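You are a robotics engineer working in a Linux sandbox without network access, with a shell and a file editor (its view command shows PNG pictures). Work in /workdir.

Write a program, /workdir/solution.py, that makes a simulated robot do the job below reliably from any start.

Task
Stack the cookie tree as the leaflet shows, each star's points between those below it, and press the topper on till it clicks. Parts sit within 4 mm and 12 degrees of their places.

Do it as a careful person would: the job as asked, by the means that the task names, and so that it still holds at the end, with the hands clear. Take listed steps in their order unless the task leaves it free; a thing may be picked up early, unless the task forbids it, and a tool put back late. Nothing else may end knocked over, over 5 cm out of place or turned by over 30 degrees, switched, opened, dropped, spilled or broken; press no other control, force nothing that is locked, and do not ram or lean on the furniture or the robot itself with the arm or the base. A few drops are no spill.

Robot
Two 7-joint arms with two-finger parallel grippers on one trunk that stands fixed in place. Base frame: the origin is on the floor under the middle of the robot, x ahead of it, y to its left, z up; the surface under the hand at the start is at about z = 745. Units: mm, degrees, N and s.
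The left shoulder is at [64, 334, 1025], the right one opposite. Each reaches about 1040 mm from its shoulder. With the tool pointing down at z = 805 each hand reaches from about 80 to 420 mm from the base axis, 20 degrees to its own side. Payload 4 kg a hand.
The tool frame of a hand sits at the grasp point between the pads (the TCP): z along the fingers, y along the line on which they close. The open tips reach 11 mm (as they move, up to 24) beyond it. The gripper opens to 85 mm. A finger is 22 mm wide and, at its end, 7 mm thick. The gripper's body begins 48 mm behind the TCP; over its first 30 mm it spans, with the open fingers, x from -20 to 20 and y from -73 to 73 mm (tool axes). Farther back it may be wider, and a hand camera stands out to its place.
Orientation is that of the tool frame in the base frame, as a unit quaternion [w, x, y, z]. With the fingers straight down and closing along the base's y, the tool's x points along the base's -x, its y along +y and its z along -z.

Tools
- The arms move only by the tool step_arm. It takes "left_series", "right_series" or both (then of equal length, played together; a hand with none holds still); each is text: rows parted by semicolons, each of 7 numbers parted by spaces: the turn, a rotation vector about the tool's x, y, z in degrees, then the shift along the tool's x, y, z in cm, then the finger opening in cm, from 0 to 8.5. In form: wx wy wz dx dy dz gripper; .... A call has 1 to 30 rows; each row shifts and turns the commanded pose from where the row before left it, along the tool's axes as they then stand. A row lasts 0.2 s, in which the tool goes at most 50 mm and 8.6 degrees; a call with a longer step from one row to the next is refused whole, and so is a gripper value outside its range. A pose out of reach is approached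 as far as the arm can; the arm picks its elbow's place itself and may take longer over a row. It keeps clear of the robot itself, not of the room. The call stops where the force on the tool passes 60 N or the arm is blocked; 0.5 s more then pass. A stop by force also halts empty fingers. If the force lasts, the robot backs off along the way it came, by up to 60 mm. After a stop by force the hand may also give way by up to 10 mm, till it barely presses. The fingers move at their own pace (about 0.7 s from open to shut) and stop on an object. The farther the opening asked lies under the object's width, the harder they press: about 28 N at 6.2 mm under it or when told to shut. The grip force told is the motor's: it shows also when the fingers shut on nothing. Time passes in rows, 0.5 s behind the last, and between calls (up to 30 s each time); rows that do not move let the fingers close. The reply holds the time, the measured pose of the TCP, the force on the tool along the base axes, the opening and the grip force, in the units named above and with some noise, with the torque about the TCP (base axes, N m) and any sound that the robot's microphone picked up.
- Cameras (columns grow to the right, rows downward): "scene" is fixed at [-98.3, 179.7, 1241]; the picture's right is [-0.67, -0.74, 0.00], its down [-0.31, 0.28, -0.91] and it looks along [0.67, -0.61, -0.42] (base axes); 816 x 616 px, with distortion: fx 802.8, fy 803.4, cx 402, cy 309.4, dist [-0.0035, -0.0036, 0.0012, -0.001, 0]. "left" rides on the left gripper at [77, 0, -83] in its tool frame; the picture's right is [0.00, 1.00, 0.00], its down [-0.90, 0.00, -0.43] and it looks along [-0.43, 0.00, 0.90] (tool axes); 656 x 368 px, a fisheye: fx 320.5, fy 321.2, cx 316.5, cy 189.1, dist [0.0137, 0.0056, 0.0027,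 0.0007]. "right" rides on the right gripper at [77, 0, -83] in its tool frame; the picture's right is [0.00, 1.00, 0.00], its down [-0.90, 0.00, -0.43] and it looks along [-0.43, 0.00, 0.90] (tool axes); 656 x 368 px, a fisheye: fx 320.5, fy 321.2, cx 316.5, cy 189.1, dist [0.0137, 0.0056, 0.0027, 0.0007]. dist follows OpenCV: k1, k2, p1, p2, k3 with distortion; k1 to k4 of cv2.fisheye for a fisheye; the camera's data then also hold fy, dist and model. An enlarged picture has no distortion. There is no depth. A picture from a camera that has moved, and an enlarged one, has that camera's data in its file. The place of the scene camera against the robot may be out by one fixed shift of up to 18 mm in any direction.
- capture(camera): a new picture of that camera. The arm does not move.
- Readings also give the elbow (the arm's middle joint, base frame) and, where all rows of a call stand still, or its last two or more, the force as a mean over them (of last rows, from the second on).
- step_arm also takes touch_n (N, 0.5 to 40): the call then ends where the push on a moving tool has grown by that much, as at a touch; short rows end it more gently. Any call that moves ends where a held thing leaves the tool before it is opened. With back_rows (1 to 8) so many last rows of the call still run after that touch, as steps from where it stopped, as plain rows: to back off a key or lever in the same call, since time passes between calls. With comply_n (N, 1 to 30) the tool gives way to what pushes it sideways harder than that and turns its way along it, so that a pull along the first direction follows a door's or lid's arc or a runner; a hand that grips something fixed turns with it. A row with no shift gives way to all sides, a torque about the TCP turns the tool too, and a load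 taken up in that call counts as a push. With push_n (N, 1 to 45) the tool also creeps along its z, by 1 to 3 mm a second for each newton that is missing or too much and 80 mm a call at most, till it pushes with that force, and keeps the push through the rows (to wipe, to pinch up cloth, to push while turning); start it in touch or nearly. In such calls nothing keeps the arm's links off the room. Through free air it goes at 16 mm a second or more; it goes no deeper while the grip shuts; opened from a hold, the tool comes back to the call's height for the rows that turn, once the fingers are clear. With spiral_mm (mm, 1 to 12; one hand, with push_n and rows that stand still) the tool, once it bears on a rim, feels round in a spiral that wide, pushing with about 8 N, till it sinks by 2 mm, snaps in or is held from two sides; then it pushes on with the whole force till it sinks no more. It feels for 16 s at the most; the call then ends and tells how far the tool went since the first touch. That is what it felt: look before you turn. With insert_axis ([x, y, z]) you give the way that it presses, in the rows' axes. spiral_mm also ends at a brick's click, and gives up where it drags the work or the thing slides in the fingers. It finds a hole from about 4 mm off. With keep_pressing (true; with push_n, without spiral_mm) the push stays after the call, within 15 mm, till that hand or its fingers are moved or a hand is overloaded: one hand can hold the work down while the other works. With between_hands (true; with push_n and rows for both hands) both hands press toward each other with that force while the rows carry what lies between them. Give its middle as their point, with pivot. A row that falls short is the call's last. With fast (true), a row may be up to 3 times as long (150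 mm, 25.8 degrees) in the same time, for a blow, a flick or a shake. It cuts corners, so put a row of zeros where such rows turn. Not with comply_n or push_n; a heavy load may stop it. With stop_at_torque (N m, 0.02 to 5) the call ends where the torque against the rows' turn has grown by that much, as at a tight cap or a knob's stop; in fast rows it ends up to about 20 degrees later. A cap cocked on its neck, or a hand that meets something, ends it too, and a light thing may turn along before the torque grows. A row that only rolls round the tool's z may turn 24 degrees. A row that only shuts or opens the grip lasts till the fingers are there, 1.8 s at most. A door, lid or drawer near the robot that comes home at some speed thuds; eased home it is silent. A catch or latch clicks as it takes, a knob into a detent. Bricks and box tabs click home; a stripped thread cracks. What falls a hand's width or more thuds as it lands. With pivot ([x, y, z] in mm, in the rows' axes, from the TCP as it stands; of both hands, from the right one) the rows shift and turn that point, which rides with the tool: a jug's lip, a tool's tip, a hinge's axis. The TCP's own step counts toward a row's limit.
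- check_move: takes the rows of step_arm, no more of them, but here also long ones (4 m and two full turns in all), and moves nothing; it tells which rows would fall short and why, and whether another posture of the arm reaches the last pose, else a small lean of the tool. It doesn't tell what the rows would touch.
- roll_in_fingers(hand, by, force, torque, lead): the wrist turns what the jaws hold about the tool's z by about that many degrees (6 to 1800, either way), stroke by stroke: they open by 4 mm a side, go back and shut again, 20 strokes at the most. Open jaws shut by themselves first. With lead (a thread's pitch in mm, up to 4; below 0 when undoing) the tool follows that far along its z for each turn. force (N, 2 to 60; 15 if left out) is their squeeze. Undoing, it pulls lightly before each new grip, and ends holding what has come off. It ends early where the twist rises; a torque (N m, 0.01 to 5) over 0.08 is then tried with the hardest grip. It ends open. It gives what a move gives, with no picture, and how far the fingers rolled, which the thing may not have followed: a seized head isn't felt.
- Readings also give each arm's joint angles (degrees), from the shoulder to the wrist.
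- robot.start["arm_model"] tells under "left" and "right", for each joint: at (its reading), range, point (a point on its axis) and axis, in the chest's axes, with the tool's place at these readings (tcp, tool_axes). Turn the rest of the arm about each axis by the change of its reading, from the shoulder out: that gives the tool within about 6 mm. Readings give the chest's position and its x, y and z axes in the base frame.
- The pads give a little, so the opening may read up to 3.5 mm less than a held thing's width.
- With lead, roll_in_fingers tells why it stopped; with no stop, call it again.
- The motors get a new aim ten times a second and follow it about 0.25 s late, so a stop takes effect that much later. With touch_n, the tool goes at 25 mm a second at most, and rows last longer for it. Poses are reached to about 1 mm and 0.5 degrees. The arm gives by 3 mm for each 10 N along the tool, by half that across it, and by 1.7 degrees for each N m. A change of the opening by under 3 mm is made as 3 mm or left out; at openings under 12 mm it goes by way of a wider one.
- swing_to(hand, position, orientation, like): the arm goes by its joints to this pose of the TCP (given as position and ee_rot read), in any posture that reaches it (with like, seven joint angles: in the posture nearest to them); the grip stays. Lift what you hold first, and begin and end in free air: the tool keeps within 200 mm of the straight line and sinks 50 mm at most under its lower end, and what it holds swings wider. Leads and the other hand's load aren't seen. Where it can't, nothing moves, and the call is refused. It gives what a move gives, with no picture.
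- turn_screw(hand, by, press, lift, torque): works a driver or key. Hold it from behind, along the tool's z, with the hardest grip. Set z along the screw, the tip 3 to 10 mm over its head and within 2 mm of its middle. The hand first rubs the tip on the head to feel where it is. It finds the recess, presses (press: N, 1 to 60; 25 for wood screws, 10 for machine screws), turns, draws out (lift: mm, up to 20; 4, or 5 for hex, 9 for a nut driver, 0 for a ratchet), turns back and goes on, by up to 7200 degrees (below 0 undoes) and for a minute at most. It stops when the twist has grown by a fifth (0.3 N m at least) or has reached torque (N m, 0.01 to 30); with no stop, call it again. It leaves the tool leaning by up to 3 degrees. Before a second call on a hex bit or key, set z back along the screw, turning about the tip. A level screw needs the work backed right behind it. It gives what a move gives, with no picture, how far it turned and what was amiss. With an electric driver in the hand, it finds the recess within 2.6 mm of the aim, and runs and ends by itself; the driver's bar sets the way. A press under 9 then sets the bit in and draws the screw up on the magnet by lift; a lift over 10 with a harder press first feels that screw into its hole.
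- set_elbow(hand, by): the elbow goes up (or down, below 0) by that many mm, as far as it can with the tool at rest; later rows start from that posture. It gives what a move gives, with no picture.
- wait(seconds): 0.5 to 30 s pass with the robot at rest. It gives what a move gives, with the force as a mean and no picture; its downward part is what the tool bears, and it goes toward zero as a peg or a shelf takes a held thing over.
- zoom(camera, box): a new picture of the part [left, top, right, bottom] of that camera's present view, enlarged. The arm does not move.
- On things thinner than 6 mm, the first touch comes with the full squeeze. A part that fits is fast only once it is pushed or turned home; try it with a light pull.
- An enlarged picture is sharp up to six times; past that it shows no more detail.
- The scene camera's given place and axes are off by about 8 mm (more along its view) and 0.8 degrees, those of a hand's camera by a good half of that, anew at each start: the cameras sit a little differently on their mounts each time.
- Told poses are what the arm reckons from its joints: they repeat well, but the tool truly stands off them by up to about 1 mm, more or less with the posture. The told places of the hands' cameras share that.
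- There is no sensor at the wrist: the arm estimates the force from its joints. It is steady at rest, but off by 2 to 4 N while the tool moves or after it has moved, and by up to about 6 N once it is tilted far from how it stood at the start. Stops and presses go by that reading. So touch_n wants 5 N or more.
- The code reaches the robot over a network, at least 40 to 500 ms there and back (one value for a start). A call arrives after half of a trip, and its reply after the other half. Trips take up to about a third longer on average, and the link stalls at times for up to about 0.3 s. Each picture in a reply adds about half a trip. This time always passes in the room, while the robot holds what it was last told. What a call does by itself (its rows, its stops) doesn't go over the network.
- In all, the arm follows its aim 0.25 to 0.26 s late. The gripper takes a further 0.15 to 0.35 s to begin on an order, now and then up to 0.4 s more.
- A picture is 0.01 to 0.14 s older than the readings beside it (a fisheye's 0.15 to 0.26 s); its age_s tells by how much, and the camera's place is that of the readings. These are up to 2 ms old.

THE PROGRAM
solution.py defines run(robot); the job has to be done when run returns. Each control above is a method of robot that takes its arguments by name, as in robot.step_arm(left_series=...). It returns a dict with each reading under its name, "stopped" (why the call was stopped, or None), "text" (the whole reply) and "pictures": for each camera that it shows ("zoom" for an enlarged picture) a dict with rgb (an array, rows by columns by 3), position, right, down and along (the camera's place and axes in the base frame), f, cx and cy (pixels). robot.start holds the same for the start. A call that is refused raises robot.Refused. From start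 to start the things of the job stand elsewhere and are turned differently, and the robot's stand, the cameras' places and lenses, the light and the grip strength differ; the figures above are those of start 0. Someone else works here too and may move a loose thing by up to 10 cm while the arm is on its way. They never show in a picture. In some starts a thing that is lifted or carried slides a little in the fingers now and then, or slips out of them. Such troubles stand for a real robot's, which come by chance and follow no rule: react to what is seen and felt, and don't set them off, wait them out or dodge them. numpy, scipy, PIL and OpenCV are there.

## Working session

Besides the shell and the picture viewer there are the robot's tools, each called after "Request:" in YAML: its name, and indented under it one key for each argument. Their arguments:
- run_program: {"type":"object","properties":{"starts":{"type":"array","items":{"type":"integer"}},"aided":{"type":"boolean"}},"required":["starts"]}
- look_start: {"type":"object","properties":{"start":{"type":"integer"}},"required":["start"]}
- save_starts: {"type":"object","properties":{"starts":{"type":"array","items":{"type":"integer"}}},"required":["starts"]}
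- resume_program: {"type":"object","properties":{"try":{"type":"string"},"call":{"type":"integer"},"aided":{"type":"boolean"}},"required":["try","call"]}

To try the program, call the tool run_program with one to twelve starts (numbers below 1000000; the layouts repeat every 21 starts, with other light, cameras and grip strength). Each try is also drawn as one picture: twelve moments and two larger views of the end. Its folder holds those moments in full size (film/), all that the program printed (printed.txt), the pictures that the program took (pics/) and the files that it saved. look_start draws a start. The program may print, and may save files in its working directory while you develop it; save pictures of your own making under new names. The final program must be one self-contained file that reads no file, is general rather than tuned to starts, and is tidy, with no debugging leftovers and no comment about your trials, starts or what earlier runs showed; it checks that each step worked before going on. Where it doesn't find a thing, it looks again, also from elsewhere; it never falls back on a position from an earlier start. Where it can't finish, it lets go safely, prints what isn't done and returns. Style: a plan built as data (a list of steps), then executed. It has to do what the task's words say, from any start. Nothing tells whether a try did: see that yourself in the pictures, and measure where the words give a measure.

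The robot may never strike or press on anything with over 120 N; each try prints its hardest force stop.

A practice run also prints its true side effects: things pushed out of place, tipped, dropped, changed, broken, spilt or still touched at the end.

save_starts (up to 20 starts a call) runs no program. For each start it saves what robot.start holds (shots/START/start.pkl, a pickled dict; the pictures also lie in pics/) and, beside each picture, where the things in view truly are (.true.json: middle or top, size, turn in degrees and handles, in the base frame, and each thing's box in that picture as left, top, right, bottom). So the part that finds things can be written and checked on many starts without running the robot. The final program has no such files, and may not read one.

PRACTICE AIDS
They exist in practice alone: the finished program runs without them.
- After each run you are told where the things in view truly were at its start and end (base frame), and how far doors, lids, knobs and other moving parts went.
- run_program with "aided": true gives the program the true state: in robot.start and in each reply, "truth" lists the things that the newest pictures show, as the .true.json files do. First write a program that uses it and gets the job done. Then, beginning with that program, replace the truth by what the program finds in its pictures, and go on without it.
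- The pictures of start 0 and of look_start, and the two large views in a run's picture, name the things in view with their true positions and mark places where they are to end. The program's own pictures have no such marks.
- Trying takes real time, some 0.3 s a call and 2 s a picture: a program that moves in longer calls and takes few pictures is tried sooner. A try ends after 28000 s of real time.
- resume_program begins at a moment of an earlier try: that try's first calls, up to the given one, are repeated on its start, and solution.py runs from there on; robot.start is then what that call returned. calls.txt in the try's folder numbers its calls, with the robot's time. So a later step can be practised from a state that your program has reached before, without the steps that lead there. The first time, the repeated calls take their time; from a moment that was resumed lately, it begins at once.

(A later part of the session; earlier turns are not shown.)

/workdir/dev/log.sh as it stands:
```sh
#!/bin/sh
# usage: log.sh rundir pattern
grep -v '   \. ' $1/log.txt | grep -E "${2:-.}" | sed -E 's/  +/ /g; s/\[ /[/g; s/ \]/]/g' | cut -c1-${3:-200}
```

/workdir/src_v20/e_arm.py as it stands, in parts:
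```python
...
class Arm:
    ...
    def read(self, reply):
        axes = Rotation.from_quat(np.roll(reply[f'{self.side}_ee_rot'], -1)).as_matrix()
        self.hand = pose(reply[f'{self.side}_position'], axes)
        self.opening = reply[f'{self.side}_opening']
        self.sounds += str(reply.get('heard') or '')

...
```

View /tmp/s.png

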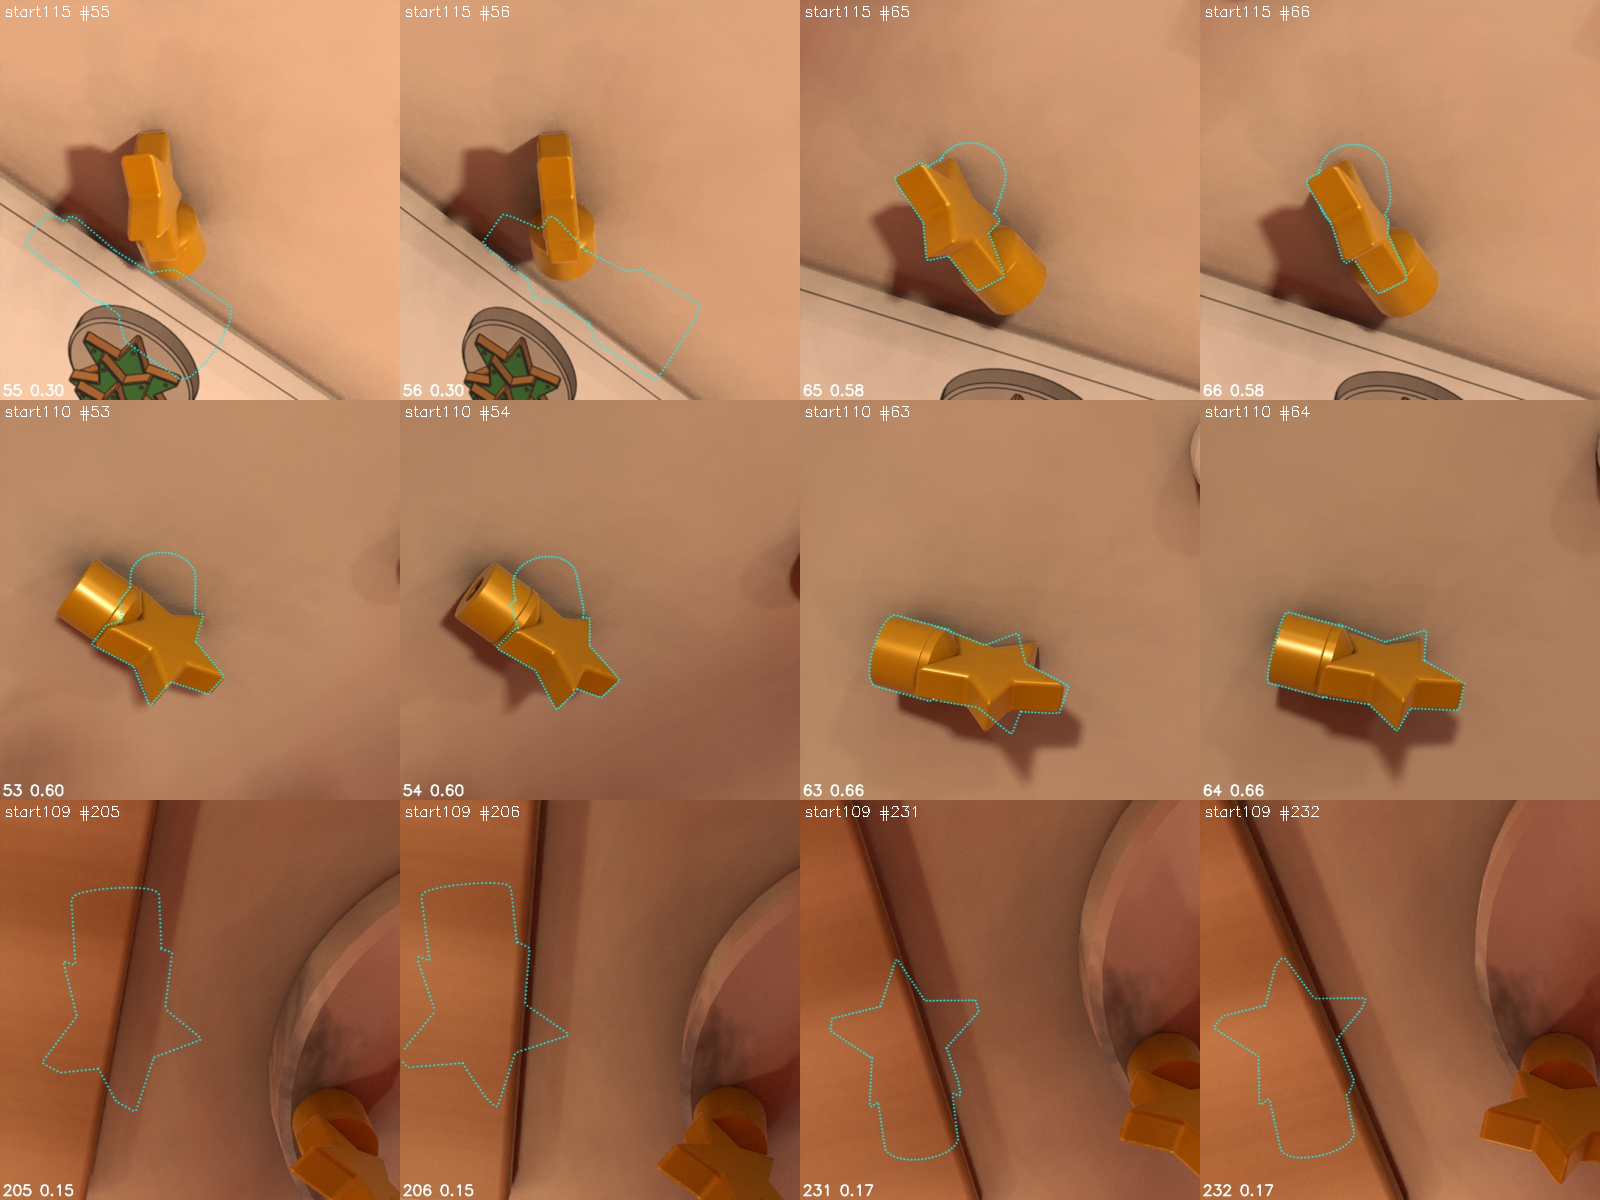

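```bash
cd /workdir && grep -n -E 'c(15[89]|16[0-9]|17[0-2])\]' runs/027_start110/log.txt | sed -E 's/  +/ /g' | cut -c1-260; echo; grep -n -E 'c(27[7-9]|28[01])\]' runs/027_start109/log.txt | sed -E 's/  +/ /g' | cut -c1-260
```

```text
179:[ 378.9 c158] locate Shape [63, 64] [0.24, 0.61, 0.26, 0.25] [ 450.6 -921. 730.2] y44.2 l2.8
180:[ 378.9 c158] locate Shape [63, 64] [0.23, 0.25, 0.66, 0.25, 0.31, 0.31, 0.36, 0.29, 0.52, 0.27, 0.36, 0.26] [ 428.2 -940. 755.5] y-157.1 l77.9
181:[ 378.9 c158] inspect [ 437.1 -905.9 745. ] ('topper', '[ 428.2 -940. 755.5] y-157.1 l77.9') | gold suga [447.0, -923.0, 761.0] y-137.0 t76
182:[ 378.9 c158] grasps topper 0 []
183:[ 378.9 c158] SHOVES topper 61 ('[ 402.4 -963.3 780.9] y0.0 l125.0', array([30., 52., 0.]), np.float64(23.774624241916314))
184:[ 399.1 c160] . step_arm 15 [403.1, -963.5, 967.0] F [-0.6, -1.4, 0.4] op 0.0 25.1 q [75, -67, 119, 58, 1, 57, -102] 
185:[ 404.4 c161] . step_arm 11 {'touch_n': 8} [403.4, -963.4, 873.9] F [-0.8, -0.4, 0.8] op 0.0 25.3 q [74, -75, 120, 61, 3, 50, -96] STOP stopped in row 6 (right hand): the force on the tool changed by as much as was asked; the commanded pose now lies on the
186:[ 404.4 c161] TROUBLE stopped in row 6 (right hand): the force on the tool changed by as much as was asked; the commanded pose now lies on the row's line, as far along as the tool got pic 64 last fit (0.26, '[ 430.2 -933.1 753.8] y49.6 l80.8')
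187:[ 407.3 c162] . step_arm 10 [403.1, -964.2, 986.2] F [0.6, -1.4, 0.1] op 0.0 24.9 q [75, -66, 118, 56, 1, 59, -104] 
188:[ 409.4 c163] . step_arm 1 [402.9, -964.1, 985.7] F [0.7, -1.3, 0.2] op 84.6 0.0 q [75, -66, 118, 56, 1, 59, -104] 
189:[ 414.1 c164] . step_arm 17 [388.4, -437.6, 1022.2] F [-0.8, -1.7, 0.3] op 84.6 0.0 q [106, -11, 118, 105, 10, 70, -165] 
190:[ 418.0 c166] . step_arm 12 [390.7, -779.0, 1020.9] F [-0.3, -0.8, -0.1] op 84.6 0.1 q [102, -42, 132, 62, 30, 88, -143] 
191:[ 421.5 c168] . step_arm 9 [601.3, -747.4, 1040.4] F [-1.6, -0.9, -0.6] op 84.6 0.0 q [119, -51, 129, 44, 28, 81, -151] 
192:[ 425.3 c170] . step_arm 11 [630.3, -437.3, 1041.4] F [-1.0, -2.0, -0.1] op 84.6 0.1 q [137, -34, 130, 74, 24, 68, -173] 
193:[ 429.1 c172] . step_arm 12 [611.6, -127.3, 1041.8] F [-0.2, -1.7, -0.5] op 84.6 0.0 q [176, -31, 145, 73, 16, 66, -176] 
194:[ 429.1 c172] TROUBLE the arm fell short pic 68 last fit (0.26, '[ 430.2 -933.1 753.8] y49.6 l80.8')

300:[ 700.2 c278] . step_arm 30 [526.1, -409.1, 963.9] F [2.2, -0.2, 2.2] op 0.0 33.1 q [-3, 45, -12, 65, 26, 99, 32] 
301:[ 703.4 c279] . step_arm 8 [542.3, -390.1, 964.0] F [2.0, 0.0, 2.0] op 0.0 33.3 q [4, 36, -19, 88, 48, 81, 50] 
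302:[ 712.0 c280] . step_arm 11 {'touch_n': 8} [541.6, -389.7, 772.7] F [2.2, 0.3, 3.5] op 0.0 32.5 q [8, 54, -13, 95, 58, 63, 31] 
303:[ 714.7 c281] . step_arm 13 {'touch_n': 6} [510.9, -406.9, 772.9] F [0.5, -1.2, 3.3] op 0.0 33.4 q [7, 52, -12, 102, 60, 59, 27] STOP stopped in row 9 (right hand): the force on the tool changed by as much as was asked; the commanded pose now lies on the r
304:[ 714.7 c281] TROUBLE the topper had to be pushed into the open pic 102 last fit (0.76, '[ 488.4 -445.6 756.1] y-69.1 l98.4')
```

```bash
cd /workdir && dev/log.sh runs/027_start116 'TROUBLE|=====|SEATED|CHANGE|inspect|SET|grasps|SHOVES' 200 | grep -v 'None None' | tail -n +16 | head -60; echo; dev/log.sh runs/027_start111 'TROUBLE|=====|SEATED|CHANGE|inspect|SET|grasps|SHOVES' 200 | grep -v 'None None' | tail -n +16 | head -90
```

```text
[181.9 c94] inspect [341. -453. 745.] ('mint', '[342.2 -453. 751.3] y-0.6 l0.0') | ring mint [342.0, -452.0, 751.0] y69.0 t0
[181.9 c94] ===== fake tree (real 294)
[181.9 c94] ===== put on part 13, the topper (real 294)
[181.9 c94] grasps topper 7 ('[516.8 -778.6 754.7] y86.1 l0.0', 'hand', '[516.8 -778.6 802.7] y86.1 l180.0', 'grip', 0, 'cost', 2.6)
[212.9 c109] TROUBLE INJECTED DROP topper at [585.6 -499.6 1017.3] pic 44 last fit (0.96, '[516.4 -776.7 774.] y85.2 l0.1')
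[265.2 c134] inspect [643.2 -591.9 754.7] ('topper', '[652.1 -618.7 765.6] y-24.5 l97.8') | gold suga [648.0, -593.0, 764.0] y-174.0 t98
[265.2 c134] grasps topper 2 ('[652.1 -618.7 766.9] y-24.5 l97.8', 'hand', '[649.1 -578.8 781.3] y-84.1 l170.9', 'grip', 4, 'cost', 55.1)
[303.9 c147] TROUBLE the topper cannot go on the dowel as it is held pic 58 last fit (0.83, '[650.8 -620.6 786.3] y-13.2 l97.7')
[308.4 c148] SET DOWN
[393.6 c179] inspect [526.8 -118.4 754.8] ('topper', '[525. -119.9 754.3] y27.6 l0.0') | gold suga [525.0, -121.0, 781.0] y28.0 t0
[393.6 c179] grasps topper 8 ('[525. -119.9 754.8] y-152.4 l0.0', 'hand', '[525. -119.9 802.8] y-152.4 l180.0', 'grip', 0, 'cost', 1.5)
[420.2 c194] TROUBLE INJECTED DROP topper at [533.2 -184.7 987.4] pic 72 last fit (0.92, '[524.4 -121.6 774.2] y-153.0 l0.8')
[479.0 c220] grasps topper 0 []
[479.0 c220] TROUBLE no topper was found that the hand can take pic 82 last fit (0.38, '[510.1 -239.6 767.5] y-262.8 l95.0')
[546.1 c243] grasps topper 0 []
[546.1 c243] TROUBLE no topper was found that the hand can take pic 92 last fit (0.33, '[527.2 -237.2 761.1] y-226.2 l114.4')
[614.8 c266] inspect [489.8 -240.8 745.] ('topper', '[510.8 -233.4 768.] y8.8 l97.8') | gold suga [484.0, -234.0, 766.0] y0.0 t96
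[614.8 c266] grasps topper 0 []
[614.8 c266] SHOVES topper 33 ('[497.5 -282.8 780.5] y60.0 l140.0', array([-30., 52., 0.]), np.float64(16.12044187668867))
[645.5 c270] TROUBLE the topper had to be pushed into the open pic 102 last fit (0.29, '[486.8 -245.7 749.2] y-85.3 l93.5')
[698.0 c293] inspect [472.2 -216.5 745.] ('topper', '[501.1 -204.4 764.4] y44.3 l109.3') | gold suga [476.0, -204.0, 758.0] y-99.0 t109
[698.0 c293] grasps topper 0 []
[698.0 c293] SHOVES topper 24 ('[491.2 -254.1 780.2] y60.0 l125.0', array([-30., 52., 0.]), np.float64(15.50759363392471))
[727.7 c297] TROUBLE the topper had to be pushed into the open pic 112 last fit (0.47, '[481.8 -231.4 755.8] y36.2 l97.3')
[781.8 c320] inspect [460.7 -198.5 745.] ('topper', '[491. -190.6 755.3] y-261.6 l97.2') | gold suga [470.0, -178.0, 754.0] y-120.0 t98
[781.8 c320] grasps topper 5 ('[491. -190.6 757.] y-261.6 l97.2', 'hand', '[452.7 -170.4 772.8] y-29.9 l144.4', 'grip', 3, 'cost', 51.5)
[819.5 c332] TROUBLE the topper cannot go on the dowel as it is held pic 126 last fit (0.83, '[493. -191.7 777.3] y-263.0 l97.3')
[824.1 c333] SET DOWN
[915.1 c364] inspect [532.5 -278.8 754.8] ('topper', '[530.6 -280.4 754.4] y0.4 l0.0') | gold suga [531.0, -280.0, 781.0] y0.0 t0
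[915.1 c364] grasps topper 6 ('[530.6 -280.4 754.8] y-179.6 l0.0', 'hand', '[530.6 -280.4 802.8] y-179.6 l180.0', 'grip', 0, 'cost', 1.4)
[939.6 c379] TROUBLE INJECTED DROP topper at [533.9 -293.7 987.5] pic 140 last fit (0.94, '[529.9 -281.1 773.3] y-180.0 l1.0')
[998.4 c405] inspect [525.9 -348.1 745.] ('topper', '[532.1 -303.3 767.7] y-183.2 l110.2') | gold suga [535.0, -329.0, 761.0] y7.0 t111
[998.4 c405] grasps topper 2 ('[532.1 -303.3 767.7] y-183.2 l110.2', 'hand', '[535.6 -337.4 776.1] y-263.2 l158.0', 'grip', 6, 'cost', 65.1)
[1033.1 c417] TROUBLE the topper cannot go on the dowel as it is held pic 154 last fit (0.91, '[531.2 -304.5 788.3] y-178.3 l110.5')
[1037.4 c418] SET DOWN
[1112.7 c448] inspect [588.5 -133.3 754.8] ('topper', '[575.4 -112. 765.9] y-173.2 l97.7') | gold suga [593.0, -132.0, 764.0] y40.0 t98
[1112.7 c448] grasps topper 5 ('[575.4 -112. 766.9] y-173.2 l97.7', 'hand', '[602.1 -146.3 782.4] y-230.3 l144.0', 'grip', 3, 'cost', 52.7)
[1136.8 c453] TROUBLE the hand met something on its way to the topper pic 165 last fit (0.85, '[573.9 -111.1 766.1] y-176.7 l98.2')
[1195.5 c476] inspect [583.6 -133.3 754.9] ('topper', '[574.8 -113.9 764.7] y-176.8 l98.2') | gold suga [593.0, -132.0, 764.0] y40.0 t98
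[1195.5 c476] grasps topper 3 ('[574.8 -113.9 767.1] y3.2 l98.2', 'hand', '[593.7 -139.4 782.4] y-50.6 l145.7', 'grip', 7, 'cost', 62.7)
[1224.3 c482] TROUBLE the hand met something on its way to the topper pic 176 last fit (0.92, '[576.7 -112.9 766.8] y4.7 l97.9')
[1281.9 c506] inspect [590.1 -140.7 754.8] ('topper', '[575.8 -112.3 767.4] y-173.5 l98.7') | gold suga [593.0, -132.0, 764.0] y40.0 t98
[1281.9 c506] grasps topper 3 ('[575.8 -112.3 767.4] y-173.5 l98.7', 'hand', '[602.7 -146.8 782.1] y-230.1 l142.9', 'grip', 3, 'cost', 72.7)
[1309.9 c512] TROUBLE the hand met something on its way to the topper pic 187 last fit (0.85, '[574.2 -111.2 766.3] y-177.3 l98.2')
[1363.3 c535] inspect [588.7 -133.8 754.8] ('topper', '[575.5 -111.5 764.9] y-172.7 l97.4') | gold suga [593.0, -132.0, 764.0] y40.0 t98
[1363.3 c535] grasps topper 5 ('[575.5 -111.5 766.9] y7.3 l97.4', 'hand', '[600. -142.9 781.6] y-50.3 l171.2', 'grip', 5, 'cost', 81.7)
[1394.8 c542] TROUBLE the hand met something on its way to the topper pic 198 last fit (0.89, '[576. -112.9 765.8] y5.9 l98.2')
[1450.5 c565] inspect [583.3 -132.9 754.8] ('topper', '[575. -113.5 764.7] y-174.5 l98.5') | gold suga [593.0, -132.0, 764.0] y40.0 t98
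[1450.5 c565] grasps topper 3 ('[575. -113.5 767.2] y-174.5 l98.5', 'hand', '[601.5 -148.2 782.] y-230.7 l143.1', 'grip', 3, 'cost', 92.6)
[1480.6 c571] TROUBLE the hand met something on its way to the topper pic 209 last fit (0.87, '[574. -110.9 766.2] y-177.5 l98.3')
[1535.3 c594] inspect [590.1 -141.9 754.8] ('topper', '[576.5 -111. 764.7] y-173.8 l98.7') | gold suga [593.0, -132.0, 764.0] y40.0 t98
[1535.3 c594] grasps topper 3 ('[576.5 -111. 767.2] y6.2 l98.7', 'hand', '[595.8 -136.4 782.2] y-50.1 l146.3', 'grip', 7, 'cost', 101.7)
[1569.3 c601] TROUBLE the hand met something on its way to the topper pic 220 last fit (0.94, '[576.8 -113. 766.9] y4.0 l97.9')
[1628.0 c625] inspect [590.5 -143.2 754.8] ('topper', '[576.2 -111.2 764.7] y-173.8 l98.6') | gold suga [593.0, -132.0, 764.0] y40.0 t98
[1628.0 c625] grasps topper 3 ('[576.2 -111.2 767.2] y-173.8 l98.6', 'hand', '[603.1 -145.7 781.9] y-230.1 l142.9', 'grip', 3, 'cost', 112.7)
[1656.8 c631] TROUBLE the hand met something on its way to the topper pic 231 last fit (0.86, '[573.7 -111.4 766.] y-177.2 l98.4')
[1712.7 c654] inspect [590.6 -141.1 754.8] ('topper', '[575. -112.4 765.8] y-182.6 l97.6') | gold suga [593.0, -132.0, 764.0] y40.0 t98
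[1712.7 c654] grasps topper 3 ('[575. -112.4 766.9] y-2.6 l97.6', 'hand', '[593.7 -138. 782.5] y-50.4 l145.1', 'grip', 7, 'cost', 122.6)
[1744.5 c660] TROUBLE the hand met something on its way to the topper pic 242 last fit (0.93, '[577. -113.1 766.8] y3.4 l97.9')
[1801.7 c683] inspect [589.3 -142.3 754.7] ('topper', '[576.1 -111.9 765.6] y-172.6 l98.9') | gold suga [593.0, -132.0, 764.0] y40.0 t98

[216.6 c116] inspect [531. -790. 754.9] ('topper', '[530.1 -790.5 753.6] y-269.3 l0.0') | gold suga [532.0, -790.0, 781.0] y-90.0 t0
[216.6 c116] ===== fake tree (real 369)
[216.6 c116] ===== put on part 13, the topper (real 369)
[216.6 c116] grasps topper 7 ('[530.1 -790.5 754.9] y-269.3 l0.0', 'hand', '[530.1 -790.5 802.9] y-269.3 l180.0', 'grip', 0, 'cost', 4.9)
[240.4 c131] TROUBLE INJECTED DROP topper at [647.8 -559.9 1009.1] pic 54 last fit (0.88, '[531.6 -789.8 774.1] y-268.7 l0.4')
[295.2 c156] inspect [649.6 -550. 754.9] ('topper', '[652.5 -552. 753.] y52.1 l0.0') | gold suga [653.0, -551.0, 781.0] y-128.0 t0
[295.2 c156] grasps topper 4 ('[652.5 -552. 754.9] y52.1 l0.0', 'hand', '[652.5 -552. 802.9] y52.1 l180.0', 'grip', 0, 'cost', 3.6)
[315.7 c171] TROUBLE INJECTED DROP topper at [653. -550.9 987.4] pic 68 last fit (0.84, '[653.5 -550.4 774.5] y53.2 l0.9')
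[364.5 c196] inspect [636.1 -635.8 754.9] ('topper', '[646.2 -662.2 765.8] y51.5 l98.6') | gold suga [639.0, -638.0, 764.0] y-159.0 t98
[364.5 c196] grasps topper 3 ('[646.2 -662.2 767.3] y51.5 l98.6', 'hand', '[629.4 -621.9 782.] y-69.1 l143.1', 'grip', 3, 'cost', 51.9)
[404.2 c209] TROUBLE the topper cannot go on the dowel as it is held pic 82 last fit (0.85, '[648.6 -665. 787.9] y36.0 l97.0')
[408.1 c210] SET DOWN
[487.6 c241] inspect [551.7 -312.4 754.9] ('topper', '[557.3 -310. 752.] y3.0 l0.0') | gold suga [559.0, -309.0, 781.0] y3.0 t0
[487.6 c241] grasps topper 7 ('[557.3 -310. 754.9] y-177.0 l0.0', 'hand', '[557.3 -310. 802.9] y-177.0 l180.0', 'grip', 0, 'cost', 3.4)
[506.4 c255] TROUBLE INJECTED DROP topper at [595. -350.4 986.8] pic 96 last fit (0.87, '[557.5 -310.2 774.1] y-177.5 l0.8')
[558.2 c280] inspect [584. -372.3 745.] ('topper', '[596.6 -358.6 743.2] y-241.9 l0.0') | gold suga [598.0, -358.0, 771.0] y-62.0 t0
[558.2 c280] grasps topper 5 ('[596.6 -358.6 745.] y-61.9 l0.0', 'hand', '[596.6 -358.6 793.] y-61.9 l180.0', 'grip', 0, 'cost', 3.4)
[591.0 c297] TROUBLE INJECTED DROP topper at [632.4 -393. 999.9] pic 110 last fit (0.92, '[598. -359.8 764.] y-62.0 l0.6')
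[649.7 c323] inspect [564. -363.7 745.] ('topper', '[598. -381.5 752.9] y31.4 l97.1') | gold suga [573.0, -374.0, 754.0] y72.0 t98
[649.7 c323] grasps topper 0 []
[649.7 c323] SHOVES topper 19 ('[614.7 -341.2 777.8] y-90.0 l140.0', array([-52., -30., 0.]), np.float64(13.43222024152814))
[685.2 c328] TROUBLE the topper had to be pushed into the open pic 120 last fit (0.3, '[584.5 -345.2 761.7] y-215.0 l101.6')
[741.5 c352] inspect [552.1 -372. 745.] ('topper', '[588.2 -386. 752.4] y-252.6 l97.4') | gold suga [564.0, -382.0, 754.0] y82.0 t98
[741.5 c352] grasps topper 1 ('[588.2 -386. 757.1] y-72.6 l97.4', 'hand', '[548.6 -381.3 771.8] y-188.0 l171.7', 'grip', 5, 'cost', 60.6)
[772.6 c364] TROUBLE the topper cannot go on the dowel as it is held pic 134 last fit (0.88, '[587.9 -387.3 774.1] y-75.9 l98.3')
[776.7 c365] SET DOWN
[854.6 c395] inspect [523.3 -261.4 754.9] ('topper', '[529.1 -272.7 765.3] y21.7 l97.5') | gold suga [533.0, -246.0, 764.0] y-8.0 t98
[854.6 c395] grasps topper 5 ('[529.1 -272.7 767.] y21.7 l97.5', 'hand', '[533.9 -229.6 782.6] y-97.9 l144.3', 'grip', 3, 'cost', 51.5)
[882.8 c405] TROUBLE stopped in row 2 (right hand): the held thing left the tool; the commanded pose is now the measured one pic 147 last fit (0.63, '[530.1 -273.5 767.5] y25.7 l97.5')
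[937.7 c431] inspect [524.3 -273.8 754.8] ('topper', '[526.9 -276.2 765.9] y-54.8 l98.6') | gold suga [539.0, -253.0, 764.0] y-26.0 t98
[937.7 c431] grasps topper 5 ('[526.9 -276.2 767.2] y-234.8 l98.6', 'hand', '[545.5 -240.6 781.] y64.1 l170.1', 'grip', 5, 'cost', 58.1)
[969.6 c443] TROUBLE the topper cannot go on the dowel as it is held pic 161 last fit (0.53, '[527.9 -278.1 782.8] y-256.1 l94.7')
[973.9 c444] SET DOWN
[1042.9 c474] inspect [523.6 -244.1 754.8] ('topper', '[524.8 -270.6 762.9] y32.6 l97.6') | gold suga [530.0, -245.0, 764.0] y-9.0 t98
[1042.9 c474] grasps topper 0 []
[1042.9 c474] SHOVES topper 91 ('[487.3 -239.1 783.6] y-60.0 l140.0', array([60., 0., 0.]), np.float64(16.05099160819042))
[1076.8 c479] TROUBLE the topper had to be pushed into the open pic 171 last fit (0.57, '[525.5 -271.6 765.] y-88.9 l94.9')
[1133.2 c502] inspect [535.8 -245. 754.9] ('topper', '[538.7 -274.7 764.4] y19.0 l98.6') | gold suga [541.0, -247.0, 764.0] y-3.0 t98
[1133.2 c502] grasps topper 5 ('[538.7 -274.7 767.3] y19.0 l98.6', 'hand', '[540.1 -231.1 782.1] y-93.0 l143.2', 'grip', 3, 'cost', 51.5)
[1164.8 c513] TROUBLE the topper is not in the fingers pic 184 last fit (0.29, '[539.4 -274.4 767.1] y20.6 l96.3')
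[1219.9 c539] inspect [535.2 -278.2 754.8] ('topper', '[530.3 -277.5 763.7] y-62.8 l97.9') | gold suga [542.0, -254.0, 764.0] y-27.0 t98
[1219.9 c539] grasps topper 0 []
[1219.9 c539] SHOVES topper 127 ('[493.8 -271.5 784.3] y60.0 l140.0', array([60., 0., 0.]), np.float64(16.158721268161457))
[1247.0 c543] TROUBLE the topper had to be pushed into the open pic 194 last fit (0.71, '[530.3 -278.3 762.2] y-86.8 l94.2')
[1295.7 c566] inspect [551.7 -279.9 754.9] ('topper', '[549.7 -279.1 765.3] y-51.6 l98.4') | gold suga [558.0, -254.0, 764.0] y-18.0 t98
[1295.7 c566] grasps topper 3 ('[549.7 -279.1 767.2] y-51.6 l98.4', 'hand', '[564.2 -237.9 782.1] y-107.4 l143.2', 'grip', 3, 'cost', 54.1)
[1325.5 c573] TROUBLE the topper is not where it was pic 206 last fit (0.6, '[549.7 -280. 767.5] y-60.0 l97.5')
[1379.6 c596] inspect [553.2 -277.8 754.9] ('topper', '[549.2 -280.2 764.4] y-50.3 l98.3') | gold suga [558.0, -254.0, 764.0] y-18.0 t98
[1379.6 c596] grasps topper 5 ('[549.2 -280.2 767.2] y-230.3 l98.3', 'hand', '[562.5 -242.4 781.2] y72.5 l170.1', 'grip', 5, 'cost', 58.0)
[1409.6 c608] TROUBLE the topper cannot go on the dowel as it is held pic 220 last fit (0.88, '[549.3 -279. 786.1] y-176.3 l98.7')
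[1413.5 c609] SET DOWN
[1482.0 c639] inspect [532.8 -263.2 754.8] ('topper', '[530.9 -266.5 764.1] y-53.9 l98.2') | gold suga [539.0, -241.0, 764.0] y-18.0 t98
[1482.0 c639] grasps topper 3 ('[530.9 -266.5 767.1] y-53.9 l98.2', 'hand', '[545.5 -225.5 782.1] y-107.5 l143.3', 'grip', 3, 'cost', 53.9)
[1513.5 c646] TROUBLE the hand met something on its way to the topper pic 231 last fit (0.71, '[531.1 -267.6 766.6] y-56.2 l98.1')
[1568.0 c670] inspect [536.3 -250.3 754.9] ('topper', '[531.8 -265.9 763.2] y-54.9 l98.1') | gold suga [539.0, -241.0, 764.0] y-18.0 t98
[1568.0 c670] grasps topper 0 []
[1568.0 c670] SHOVES topper 88 ('[500.3 -226. 782.2] y90.0 l180.0', array([52., -30., 0.]), np.float64(11.02125757219022))
[1597.2 c674] TROUBLE the topper had to be pushed into the open pic 241 last fit (0.85, '[532.1 -265.1 760.9] y-59.6 l97.1')
[1646.0 c697] inspect [562.3 -280.9 754.9] ('topper', '[570.1 -284.1 763.8] y-39.7 l97.6') | gold suga [577.0, -259.0, 764.0] y-13.0 t98
[1646.0 c697] grasps topper 0 []
[1646.0 c697] SHOVES topper 117 ('[521.1 -273.3 776.9] y-30.0 l125.0', array([52., 30., 0.]), np.float64(22.82651807605911))
[1678.7 c702] TROUBLE the topper had to be pushed into the open pic 251 last fit (0.74, '[571. -285. 766.6] y-39.5 l98.5')
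[1736.7 c725] inspect [568.5 -282.5 754.8] ('topper', '[571. -284. 763.5] y-50.6 l97.8') | gold suga [577.0, -259.0, 764.0] y-13.0 t98
[1736.7 c725] grasps topper 0 []
[1736.7 c725] SHOVES topper 117 ('[521.9 -273.1 776.5] y-30.0 l125.0', array([52., 30., 0.]), np.float64(22.703517588925102))
[1773.0 c730] TROUBLE the topper had to be pushed into the open pic 261 last fit (0.36, '[570.2 -283.3 765.6] y-33.2 l111.3')
[1829.5 c754] inspect [571.8 -286. 754.9] ('topper', '[570.7 -284.4 763.2] y-52.0 l97.5') | gold suga [577.0, -259.0, 764.0] y-13.0 t98
[1829.5 c754] grasps topper 0 []
[1829.5 c754] SHOVES topper 119 ('[521.6 -273.4 776.3] y-30.0 l125.0', array([52., 30., 0.]), np.float64(22.789419737201516))
[1863.8 c759] TROUBLE the topper had to be pushed into the open pic 271 last fit (0.53, '[570.1 -285.3 765.3] y64.0 l96.4')
[1918.8 c783] inspect [560.6 -282.7 754.9] ('topper', '[571.6 -286.4 768.6] y-41.1 l98.8') | gold suga [577.0, -259.0, 764.0] y-13.0 t98
[1918.8 c783] grasps topper 5 ('[571.6 -286.4 768.6] y-41.1 l98.8', 'hand', '[582. -244. 783.2] y-102.0 l142.9', 'grip', 3, 'cost', 53.7)
[1951.6 c795] TROUBLE the topper cannot go on the dowel as it is held pic 285 last fit (0.88, '[571. -286.7 786.9] y-52.2 l97.4')
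[1955.5 c796] SET DOWN
[2038.9 c827] inspect [551.7 -315.2 755.] ('topper', '[559.2 -312.5 750.7] y-0.1 l0.0') | gold suga [560.0, -310.0, 781.0] y179.0 t0
[2038.9 c827] grasps topper 7 ('[559.2 -312.5 755.] y-180.1 l0.0', 'hand', '[559.2 -312.5 803.] y-180.1 l180.0', 'grip', 0, 'cost', 3.3)
[2059.2 c842] TROUBLE INJECTED DROP topper at [558.8 -310.3 916.1] pic 299 last fit (0.88, '[558.3 -310.8 773.2] y-179.5 l0.5')
[2109.4 c867] inspect [552.2 -314.4 754.8] ('topper', '[558.1 -310.5 753.2] y1.5 l0.0') | gold suga [559.0, -310.0, 781.0] y-179.0 t0
[2109.4 c867] grasps topper 7 ('[558.1 -310.5 754.8] y-178.5 l0.0', 'hand', '[558.1 -310.5 802.8] y-178.5 l180.0', 'grip', 0, 'cost', 3.3)
[2152.7 c897] SEATED topper 319 0.88 [1.1 1.5 0.4] dyaw 1.0 | gold suga [677.0, -444.0, 932.0] y31.0 t0
[2152.7 c897] ===== clear the hands (real 3176)
```

```bash
cd /workdir && f() { grep -E " c($2)\]" runs/027_start$1/log.txt | sed -E 's/  +/ /g' | cut -c1-250; echo; }; f 116 '449|45[0-3]'; f 116 '48[0-2]'; f 116 '54[0-2]'; f 111 '47[6-9]'; f 111 '54[1-3]'; f 111 '70[0-2]'; f 111 '75[7-9]';  f 111 '64[3-6]'
```

```text
[1131.3 c450] . step_arm 10 [625.9, -127.8, 864.8] F [0.8, -0.8, 0.8] op 54.3 0.1 q [-2, 63, -17, 48, -18, 86, -53] 
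[1131.3 c451] follow_up [165] 0.85 [ 573.9 -111.1 766.1] y-176.7 l98.2 moved [-1.5 0.9 -0.9] | gold suga [593.0, -132.0, 764.0] y40.0 t98
[1133.0 c452] . step_arm 3 [600.0, -145.9, 861.3] F [1.4, 0.5, 0.3] op 54.3 0.1 q [-5, 59, -17, 59, -18, 80, -49] 
[1136.8 c453] . step_arm 9 {'touch_n': 6} [600.5, -146.2, 796.1] F [1.7, 1.4, 3.6] op 54.3 0.3 q [-5, 64, -18, 60, -17, 75, -47] STOP stopped in row 9 (right hand): the force on the tool changed by as much as was asked; the commanded pose now lies on
[1136.8 c453] TROUBLE the hand met something on its way to the topper pic 165 last fit (0.85, '[ 573.9 -111.1 766.1] y-176.7 l98.2')

[1218.7 c480] follow_up [176] 0.92 [ 576.7 -112.9 766.8] y4.7 l97.9 moved [ 1.9 1. -0.3] | gold suga [593.0, -132.0, 764.0] y40.0 t98
[1220.4 c481] . step_arm 3 [596.1, -138.7, 862.7] F [2.3, 1.8, 1.3] op 54.3 0.1 q [21, 46, -27, 91, 65, 62, 48] 
[1224.3 c482] . step_arm 9 {'touch_n': 6} [596.6, -137.8, 795.5] F [1.3, 1.2, 3.2] op 54.3 0.1 q [23, 52, -23, 92, 70, 57, 40] STOP stopped in row 9 (right hand): the force on the tool changed by as much as was asked; the commanded pose now lies on t
[1224.3 c482] TROUBLE the hand met something on its way to the topper pic 176 last fit (0.92, '[ 576.7 -112.9 766.8] y4.7 l97.9')

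[1389.4 c540] follow_up [198] 0.89 [ 576. -112.9 765.8] y5.9 l98.2 moved [ 0.5 -1.4 -1.1] | gold suga [593.0, -132.0, 764.0] y40.0 t98
[1391.1 c541] . step_arm 3 [600.4, -145.0, 860.1] F [2.3, 2.1, 1.4] op 54.3 0.0 q [-11, 54, -50, 76, 33, 63, 91] 
[1394.8 c542] . step_arm 9 {'touch_n': 6} [601.1, -144.1, 794.8] F [1.6, -1.3, 2.9] op 54.3 0.2 q [-10, 59, -47, 79, 36, 56, 90] STOP stopped in row 8 (right hand): the force on the tool changed by as much as was asked; the commanded pose now lies on
[1394.8 c542] TROUBLE the hand met something on its way to the topper pic 198 last fit (0.89, '[ 576. -112.9 765.8] y5.9 l98.2')

[1065.7 c476] . step_arm 30 [493.3, -242.0, 964.4] F [2.0, -2.8, -0.5] op 0.0 28.2 q [18, 32, -27, 95, 48, 80, 45] 
[1066.9 c477] . step_arm 3 [486.6, -238.7, 964.2] F [2.4, 0.2, -1.2] op 0.0 27.8 q [19, 28, -28, 104, 54, 74, 47] 
[1074.8 c478] . step_arm 11 {'touch_n': 8} [487.4, -238.9, 783.8] F [0.6, -1.4, 0.4] op 0.0 27.5 q [24, 49, -21, 112, 71, 61, 21] 
[1076.8 c479] . step_arm 13 {'touch_n': 6} [513.4, -239.0, 783.8] F [2.3, 0.4, -1.8] op 0.0 28.7 q [23, 50, -21, 107, 70, 61, 26] STOP stopped in row 7 (right hand): the force on the tool changed by as much as was asked; the commanded pose now lies o
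[1076.8 c479] TROUBLE the topper had to be pushed into the open pic 171 last fit (0.57, '[ 525.5 -271.6 765. ] y-88.9 l94.9')

[1236.7 c541] . step_arm 10 [493.5, -271.3, 964.1] F [0.1, 0.3, 1.1] op 0.0 28.5 q [-18, 18, 1, 117, -55, 51, -63] 
[1244.7 c542] . step_arm 10 {'touch_n': 8} [494.0, -272.0, 784.0] F [-1.3, 0.0, 2.7] op 0.0 28.6 q [-24, 44, -7, 125, -86, 34, -18] 
[1247.0 c543] . step_arm 13 {'touch_n': 6} [526.7, -272.0, 784.5] F [1.0, -0.5, -0.4] op 0.0 27.9 q [-22, 45, -6, 119, -81, 35, -26] STOP stopped in row 9 (right hand): the force on the tool changed by as much as was asked; the commanded pose now lie
[1247.0 c543] TROUBLE the topper had to be pushed into the open pic 194 last fit (0.71, '[ 530.3 -278.3 762.2] y-86.8 l94.2')

[1669.3 c700] . step_arm 3 [521.2, -273.6, 965.7] F [0.3, 0.2, 0.2] op 0.0 28.2 q [26, 22, -14, 129, 90, 54, 37] 
[1677.6 c701] . step_arm 11 {'touch_n': 8} [521.2, -273.4, 778.0] F [0.1, -1.3, 5.9] op 0.0 24.9 q [29, 56, -11, 132, 116, 67, -3] 
[1678.7 c702] . step_arm 13 {'touch_n': 6} [521.7, -272.3, 777.7] F [2.2, 1.5, 2.7] op 0.0 25.0 q [29, 56, -11, 132, 115, 67, -3] STOP stopped in row 2 (right hand): the force on the tool changed by as much as was asked; the commanded pose now lies o
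[1678.7 c702] TROUBLE the topper had to be pushed into the open pic 251 last fit (0.74, '[ 571. -285. 766.6] y-39.5 l98.5')

[1854.3 c757] . step_arm 15 [521.2, -273.0, 966.7] F [2.7, -1.3, -0.2] op 0.0 27.7 q [12, 25, -33, 129, 92, 63, 37] 
[1862.7 c758] . step_arm 11 {'touch_n': 8} [521.7, -273.4, 777.7] F [1.7, -1.0, 2.9] op 0.0 25.6 q [19, 59, -24, 132, 116, 77, 2] 
[1863.8 c759] . step_arm 13 {'touch_n': 6} [523.8, -271.8, 777.9] F [2.2, 0.7, 3.7] op 0.0 24.8 q [19, 59, -24, 131, 116, 77, 2] STOP stopped in row 3 (right hand): the force on the tool changed by as much as was asked; the commanded pose now lies on
[1863.8 c759] TROUBLE the topper had to be pushed into the open pic 271 last fit (0.53, '[ 570.1 -285.3 765.3] y64.0 l96.4')

[1508.5 c643] . step_arm 6 {'touch_n': 8} [516.7, -217.0, 865.6] F [1.6, -2.3, -0.2] op 53.9 0.1 q [24, 54, -8, 68, 26, 91, 38] 
[1508.5 c644] follow_up [231] 0.71 [ 531.1 -267.6 766.6] y-56.2 l98.1 moved [ 0.2 -1.1 -0.5] | gold suga [539.0, -241.0, 764.0] y-18.0 t98
[1509.8 c645] . step_arm 3 [546.1, -227.2, 861.3] F [1.9, -0.3, -2.5] op 53.9 0.1 q [22, 57, -7, 61, 26, 94, 41] 
[1513.5 c646] . step_arm 9 {'touch_n': 6} [546.3, -226.9, 793.4] F [2.2, -0.2, -0.9] op 53.9 0.0 q [22, 62, -6, 63, 27, 87, 38] STOP stopped in row 9 (right hand): the force on the tool changed by as much as was asked; the commanded pose now lies on 
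[1513.5 c646] TROUBLE the hand met something on its way to the topper pic 231 last fit (0.71, '[ 531.1 -267.6 766.6] y-56.2 l98.1')
```

```bash
cd /workdir && cat > dev/t60.py <<'E'
import re,glob
for d in sorted(glob.glob('runs/02[3-7]*')):
    try: L=open(d+'/log.txt').read().split('\n')
    except: continue
    Q=[(l[:16],eval(re.search(r' q (\[.*?\])',l).group(1))) for l in L if ' q [' in l]
    Q=[(t,q) for t,q in Q]
    bad=[(t,q) for t,q in Q if abs(q[2])>90]
    import numpy as np
    A=np.array([q for t,q in Q]); print(d[5:],len(Q),'flipped',len(bad),bad[:1],A.min(0)[:3],A.max(0)[:3])
E
python3 dev/t60.py; grep ' q \[' runs/027_start110/log.txt | sed -E 's/  +/ /g' | cut -c1-170 | sed -n '52,84p'
```

```text
023_start43 323 flipped 0 [] [-72   1 -71] [73 65 60]
023_start47 269 flipped 0 [] [-57   5 -31] [58 72 67]
023_start52 361 flipped 0 [] [-66   1 -71] [72 80 84]
023_start80 296 flipped 0 [] [-63   2 -60] [64 76 26]
025_start46 379 flipped 2 [('[ 974.4 c618]   ', [60, 13, 98, 111, -14, 71, -133])] [-68   3 -63] [84 71 98]
025_start49 284 flipped 0 [] [-84   6 -79] [16 79  4]
025_start50 339 flipped 0 [] [-60   2 -33] [57 69 46]
025_start60 370 flipped 1 [('[1037.4 c610]   ', [60, 10, 94, 111, -11, 71, -137])] [-62   2 -46] [84 70 94]
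025_start61 280 flipped 0 [] [-69   5 -50] [41 83 31]
025_start73 280 flipped 0 [] [-66   6 -36] [52 77 42]
026_start100 625 flipped 4 [('[1745.6 c903]   ', [54, 28, 102, 109, -28, 79, -120])] [-75  -1 -68] [ 88  88 102]
026_start101 613 flipped 1 [('[2014.8 c1010]  ', [42, 33, 97, 104, -33, 82, -113])] [-76   0 -76] [84 93 97]
026_start103 397 flipped 6 [('[ 449.7 c241]   ', [51, 27, 97, 107, -27, 78, -122])] [-65   1 -49] [ 86  62 100]
026_start104 599 flipped 0 [] [-103    2  -62] [52 80 43]
026_start105 583 flipped 0 [] [-74   1 -48] [79 82 86]
026_start106 641 flipped 0 [] [-49   1 -45] [78 76 90]
026_start107 543 flipped 1 [('[1661.7 c888]   ', [61, 10, 94, 111, -11, 70, -138])] [-76   2 -78] [89 96 94]
026_start108 509 flipped 2 [('[ 755.3 c359]   ', [54, 28, 102, 109, -28, 79, -119])] [-77   2 -51] [ 88  67 117]
027_start109 462 flipped 8 [('[1805.7 c658]   ', [37, 31, 91, 102, -32, 80, -91])] [-63   2 -60] [ 90  83 104]
027_start110 337 flipped 257 [('[ 302.7 c131]   ', [81, -43, 128, 78, 25, 63, -142])] [-57 -75 -27] [176  61 161]
027_start111 548 flipped 0 [] [-60   1 -47] [64 73 58]
027_start112 253 flipped 0 [] [-68   2 -49] [49 72 36]
027_start113 575 flipped 3 [('[ 739.5 c384]   ', [60, 14, 98, 112, -14, 71, -133])] [-70   2 -61] [85 90 98]
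027_start114 462 flipped 0 [] [-86   2 -79] [58 75 41]
027_start115 387 flipped 0 [] [-90   1 -68] [69 65 59]
027_start116 497 flipped 0 [] [-70  -2 -80] [69 73 42]
[ 200.0 c89] . step_arm 5 [638.7, -652.7, 952.9] F [-1.4, -0.9, 0.0] op 85.0 0.1 q [-30, 37, -13, 82, 35, 41, 127] 
[ 208.3 c91] . step_arm 20 [453.6, 1.3, 958.4] F [-0.2, -0.9, 0.3] op 85.0 0.1 q [24, 35, -27, 79, 16, 70, 71] 
[ 209.7 c92] . step_arm 2 {'touch_n': 8} [454.3, 1.1, 950.6] F [-0.3, -0.9, 0.9] op 85.0 0.0 q [24, 35, -27, 80, 16, 69, 71] 
[ 212.4 c94] . step_arm 5 [511.7, 40.0, 950.5] F [-0.5, -2.0, 0.1] op 85.0 0.0 q [27, 44, -26, 62, 18, 77, 73] 
[ 222.9 c97] . step_arm 30 [490.1, -797.6, 963.0] F [-0.9, -0.4, 0.0] op 25.0 0.0 q [-38, 51, 27, 45, -21, 87, -33] 
[ 227.2 c98] . step_arm 5 {'touch_n': 8} [489.4, -796.7, 882.0] F [-0.4, -0.3, 0.7] op 25.0 0.1 q [-36, 54, 28, 55, -23, 76, -30] 
[ 229.6 c100] . step_arm 3 [519.4, -795.3, 881.7] F [-1.4, -1.1, 0.6] op 25.0 0.1 q [-36, 57, 28, 48, -23, 79, -34] 
[ 233.7 c101] . step_arm 9 {'touch_n': 6} [519.4, -795.8, 808.1] F [-0.3, -0.8, 1.0] op 25.0 0.1 q [-36, 61, 26, 53, -24, 70, -32] 
[ 236.1 c103] . step_arm 3 {'touch_n': 6} [519.0, -795.9, 801.5] F [-1.1, -1.1, 1.6] op 25.0 0.0 q [-36, 61, 26, 54, -25, 69, -32] 
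[ 237.8 c104] . step_arm 1 [518.9, -795.9, 801.3] F [-1.1, -1.1, 1.6] op 10.1 23.2 q [-36, 61, 26, 54, -25, 69, -32] 
[ 240.3 c106] . step_arm 4 [518.8, -795.5, 822.1] F [-0.9, -0.5, -0.8] op 10.1 24.1 q [-36, 60, 27, 53, -24, 72, -32] 
[ 243.7 c109] . step_arm 6 [518.5, -796.1, 931.6] F [0.6, -1.3, -0.6] op 10.1 24.4 q [-37, 55, 27, 42, -22, 86, -35] 
[ 245.4 c110] . step_arm 4 [534.7, -751.9, 986.9] F [-0.5, -1.7, 0.7] op 25.7 0.2 q [-33, 51, 29, 41, -22, 92, -47] thud 
[ 247.1 c111] . step_arm 1 [534.6, -752.1, 986.4] F [-0.4, -1.2, 0.0] op 40.6 0.1 q [-33, 51, 29, 41, -22, 92, -47] 
[ 249.1 c112] . step_arm 5 [535.5, -751.6, 1023.6] F [-1.5, -1.7, -0.1] op 40.6 0.0 q [-34, 51, 28, 33, -22, 99, -48] 
[ 250.2 c113] . step_arm 1 [535.4, -751.6, 1023.7] F [-1.5, -1.7, -0.3] op 40.6 0.0 q [-34, 51, 28, 33, -22, 99, -48] 
[ 252.0 c114] . step_arm 1 [535.4, -751.6, 1023.7] F [-1.5, -1.7, -0.3] op 85.0 0.2 q [-34, 51, 28, 33, -22, 99, -48] 
[ 255.1 c115] . step_arm 11 [583.0, -440.6, 1011.0] F [-0.4, -0.6, 0.2] op 85.0 0.0 q [4, 34, 30, 69, -17, 81, -71] 
[ 257.8 c117] . step_arm 5 [653.5, -447.1, 1011.8] F [-1.1, -0.8, 0.6] op 85.0 0.0 q [0, 45, 29, 49, -20, 90, -73] 
[ 275.1 c119] . step_arm 13 [353.8, -432.1, 1019.4] F [0.7, -1.0, 0.7] op 85.0 0.0 q [37, 2, 60, 111, -2, 68, -152] 
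[ 279.1 c121] . step_arm 12 [353.7, -771.4, 1020.0] F [0.5, -1.2, 0.8] op 85.0 0.1 q [-29, 38, 55, 70, -31, 86, -101] 
[ 282.7 c123] . step_arm 9 [564.9, -740.3, 1040.2] F [-1.2, -1.2, -0.4] op 85.0 0.1 q [-25, 44, 49, 56, -47, 84, -116] 
[ 286.5 c125] . step_arm 11 [593.0, -430.7, 1040.1] F [-0.1, -2.2, 0.4] op 85.0 0.1 q [18, 28, 53, 82, -33, 70, -133] 
[ 290.7 c127] . step_arm 12 [573.2, -90.4, 1039.5] F [0.3, -1.3, 0.1] op 85.0 0.0 q [50, 29, 46, 78, -29, 68, -148] 
[ 294.1 c129] . step_arm 9 [363.1, -101.2, 1019.7] F [-1.0, -0.7, -0.3] op 85.0 0.0 q [72, 14, 44, 99, -10, 71, -156] 
[ 302.7 c131] . step_arm 22 [325.3, -842.7, 959.1] F [-0.5, -0.9, -0.1] op 85.0 0.0 q [81, -43, 128, 78, 25, 63, -142] 
[ 304.1 c132] . step_arm 2 {'touch_n': 8} [325.5, -842.6, 952.8] F [-1.2, -1.6, 1.2] op 85.0 0.1 q [81, -43, 128, 79, 25, 62, -143] 
[ 306.7 c134] . step_arm 5 [311.3, -911.5, 952.4] F [-0.4, 0.1, 0.4] op 85.0 0.1 q [83, -51, 129, 63, 27, 70, -136] 
[ 317.6 c136] . step_arm 2 [311.5, -910.4, 971.5] F [0.2, -1.7, 0.1] op 85.0 0.1 q [83, -50, 128, 61, 26, 73, -136] 
[ 318.8 c137] . step_arm 1 [311.5, -910.5, 971.4] F [0.2, -1.6, 0.4] op 85.0 0.0 q [83, -50, 128, 61, 26, 73, -136] 
[ 325.8 c138] . step_arm 30 [636.2, -472.9, 1011.7] F [-0.7, -1.7, -0.4] op 85.0 0.0 q [140, -58, 100, 53, 58, 102, -8] 
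[ 328.4 c140] . step_arm 5 [629.4, -402.8, 1012.5] F [0.6, -1.9, -0.7] op 85.0 0.1 q [144, -56, 100, 59, 56, 100, -18] 
[ 347.5 c142] . step_arm 26 [366.2, -475.6, 1019.5] F [1.0, -1.0, -0.6] op 85.0 0.0 q [101, -9, 123, 106, 8, 69, -156] 
```

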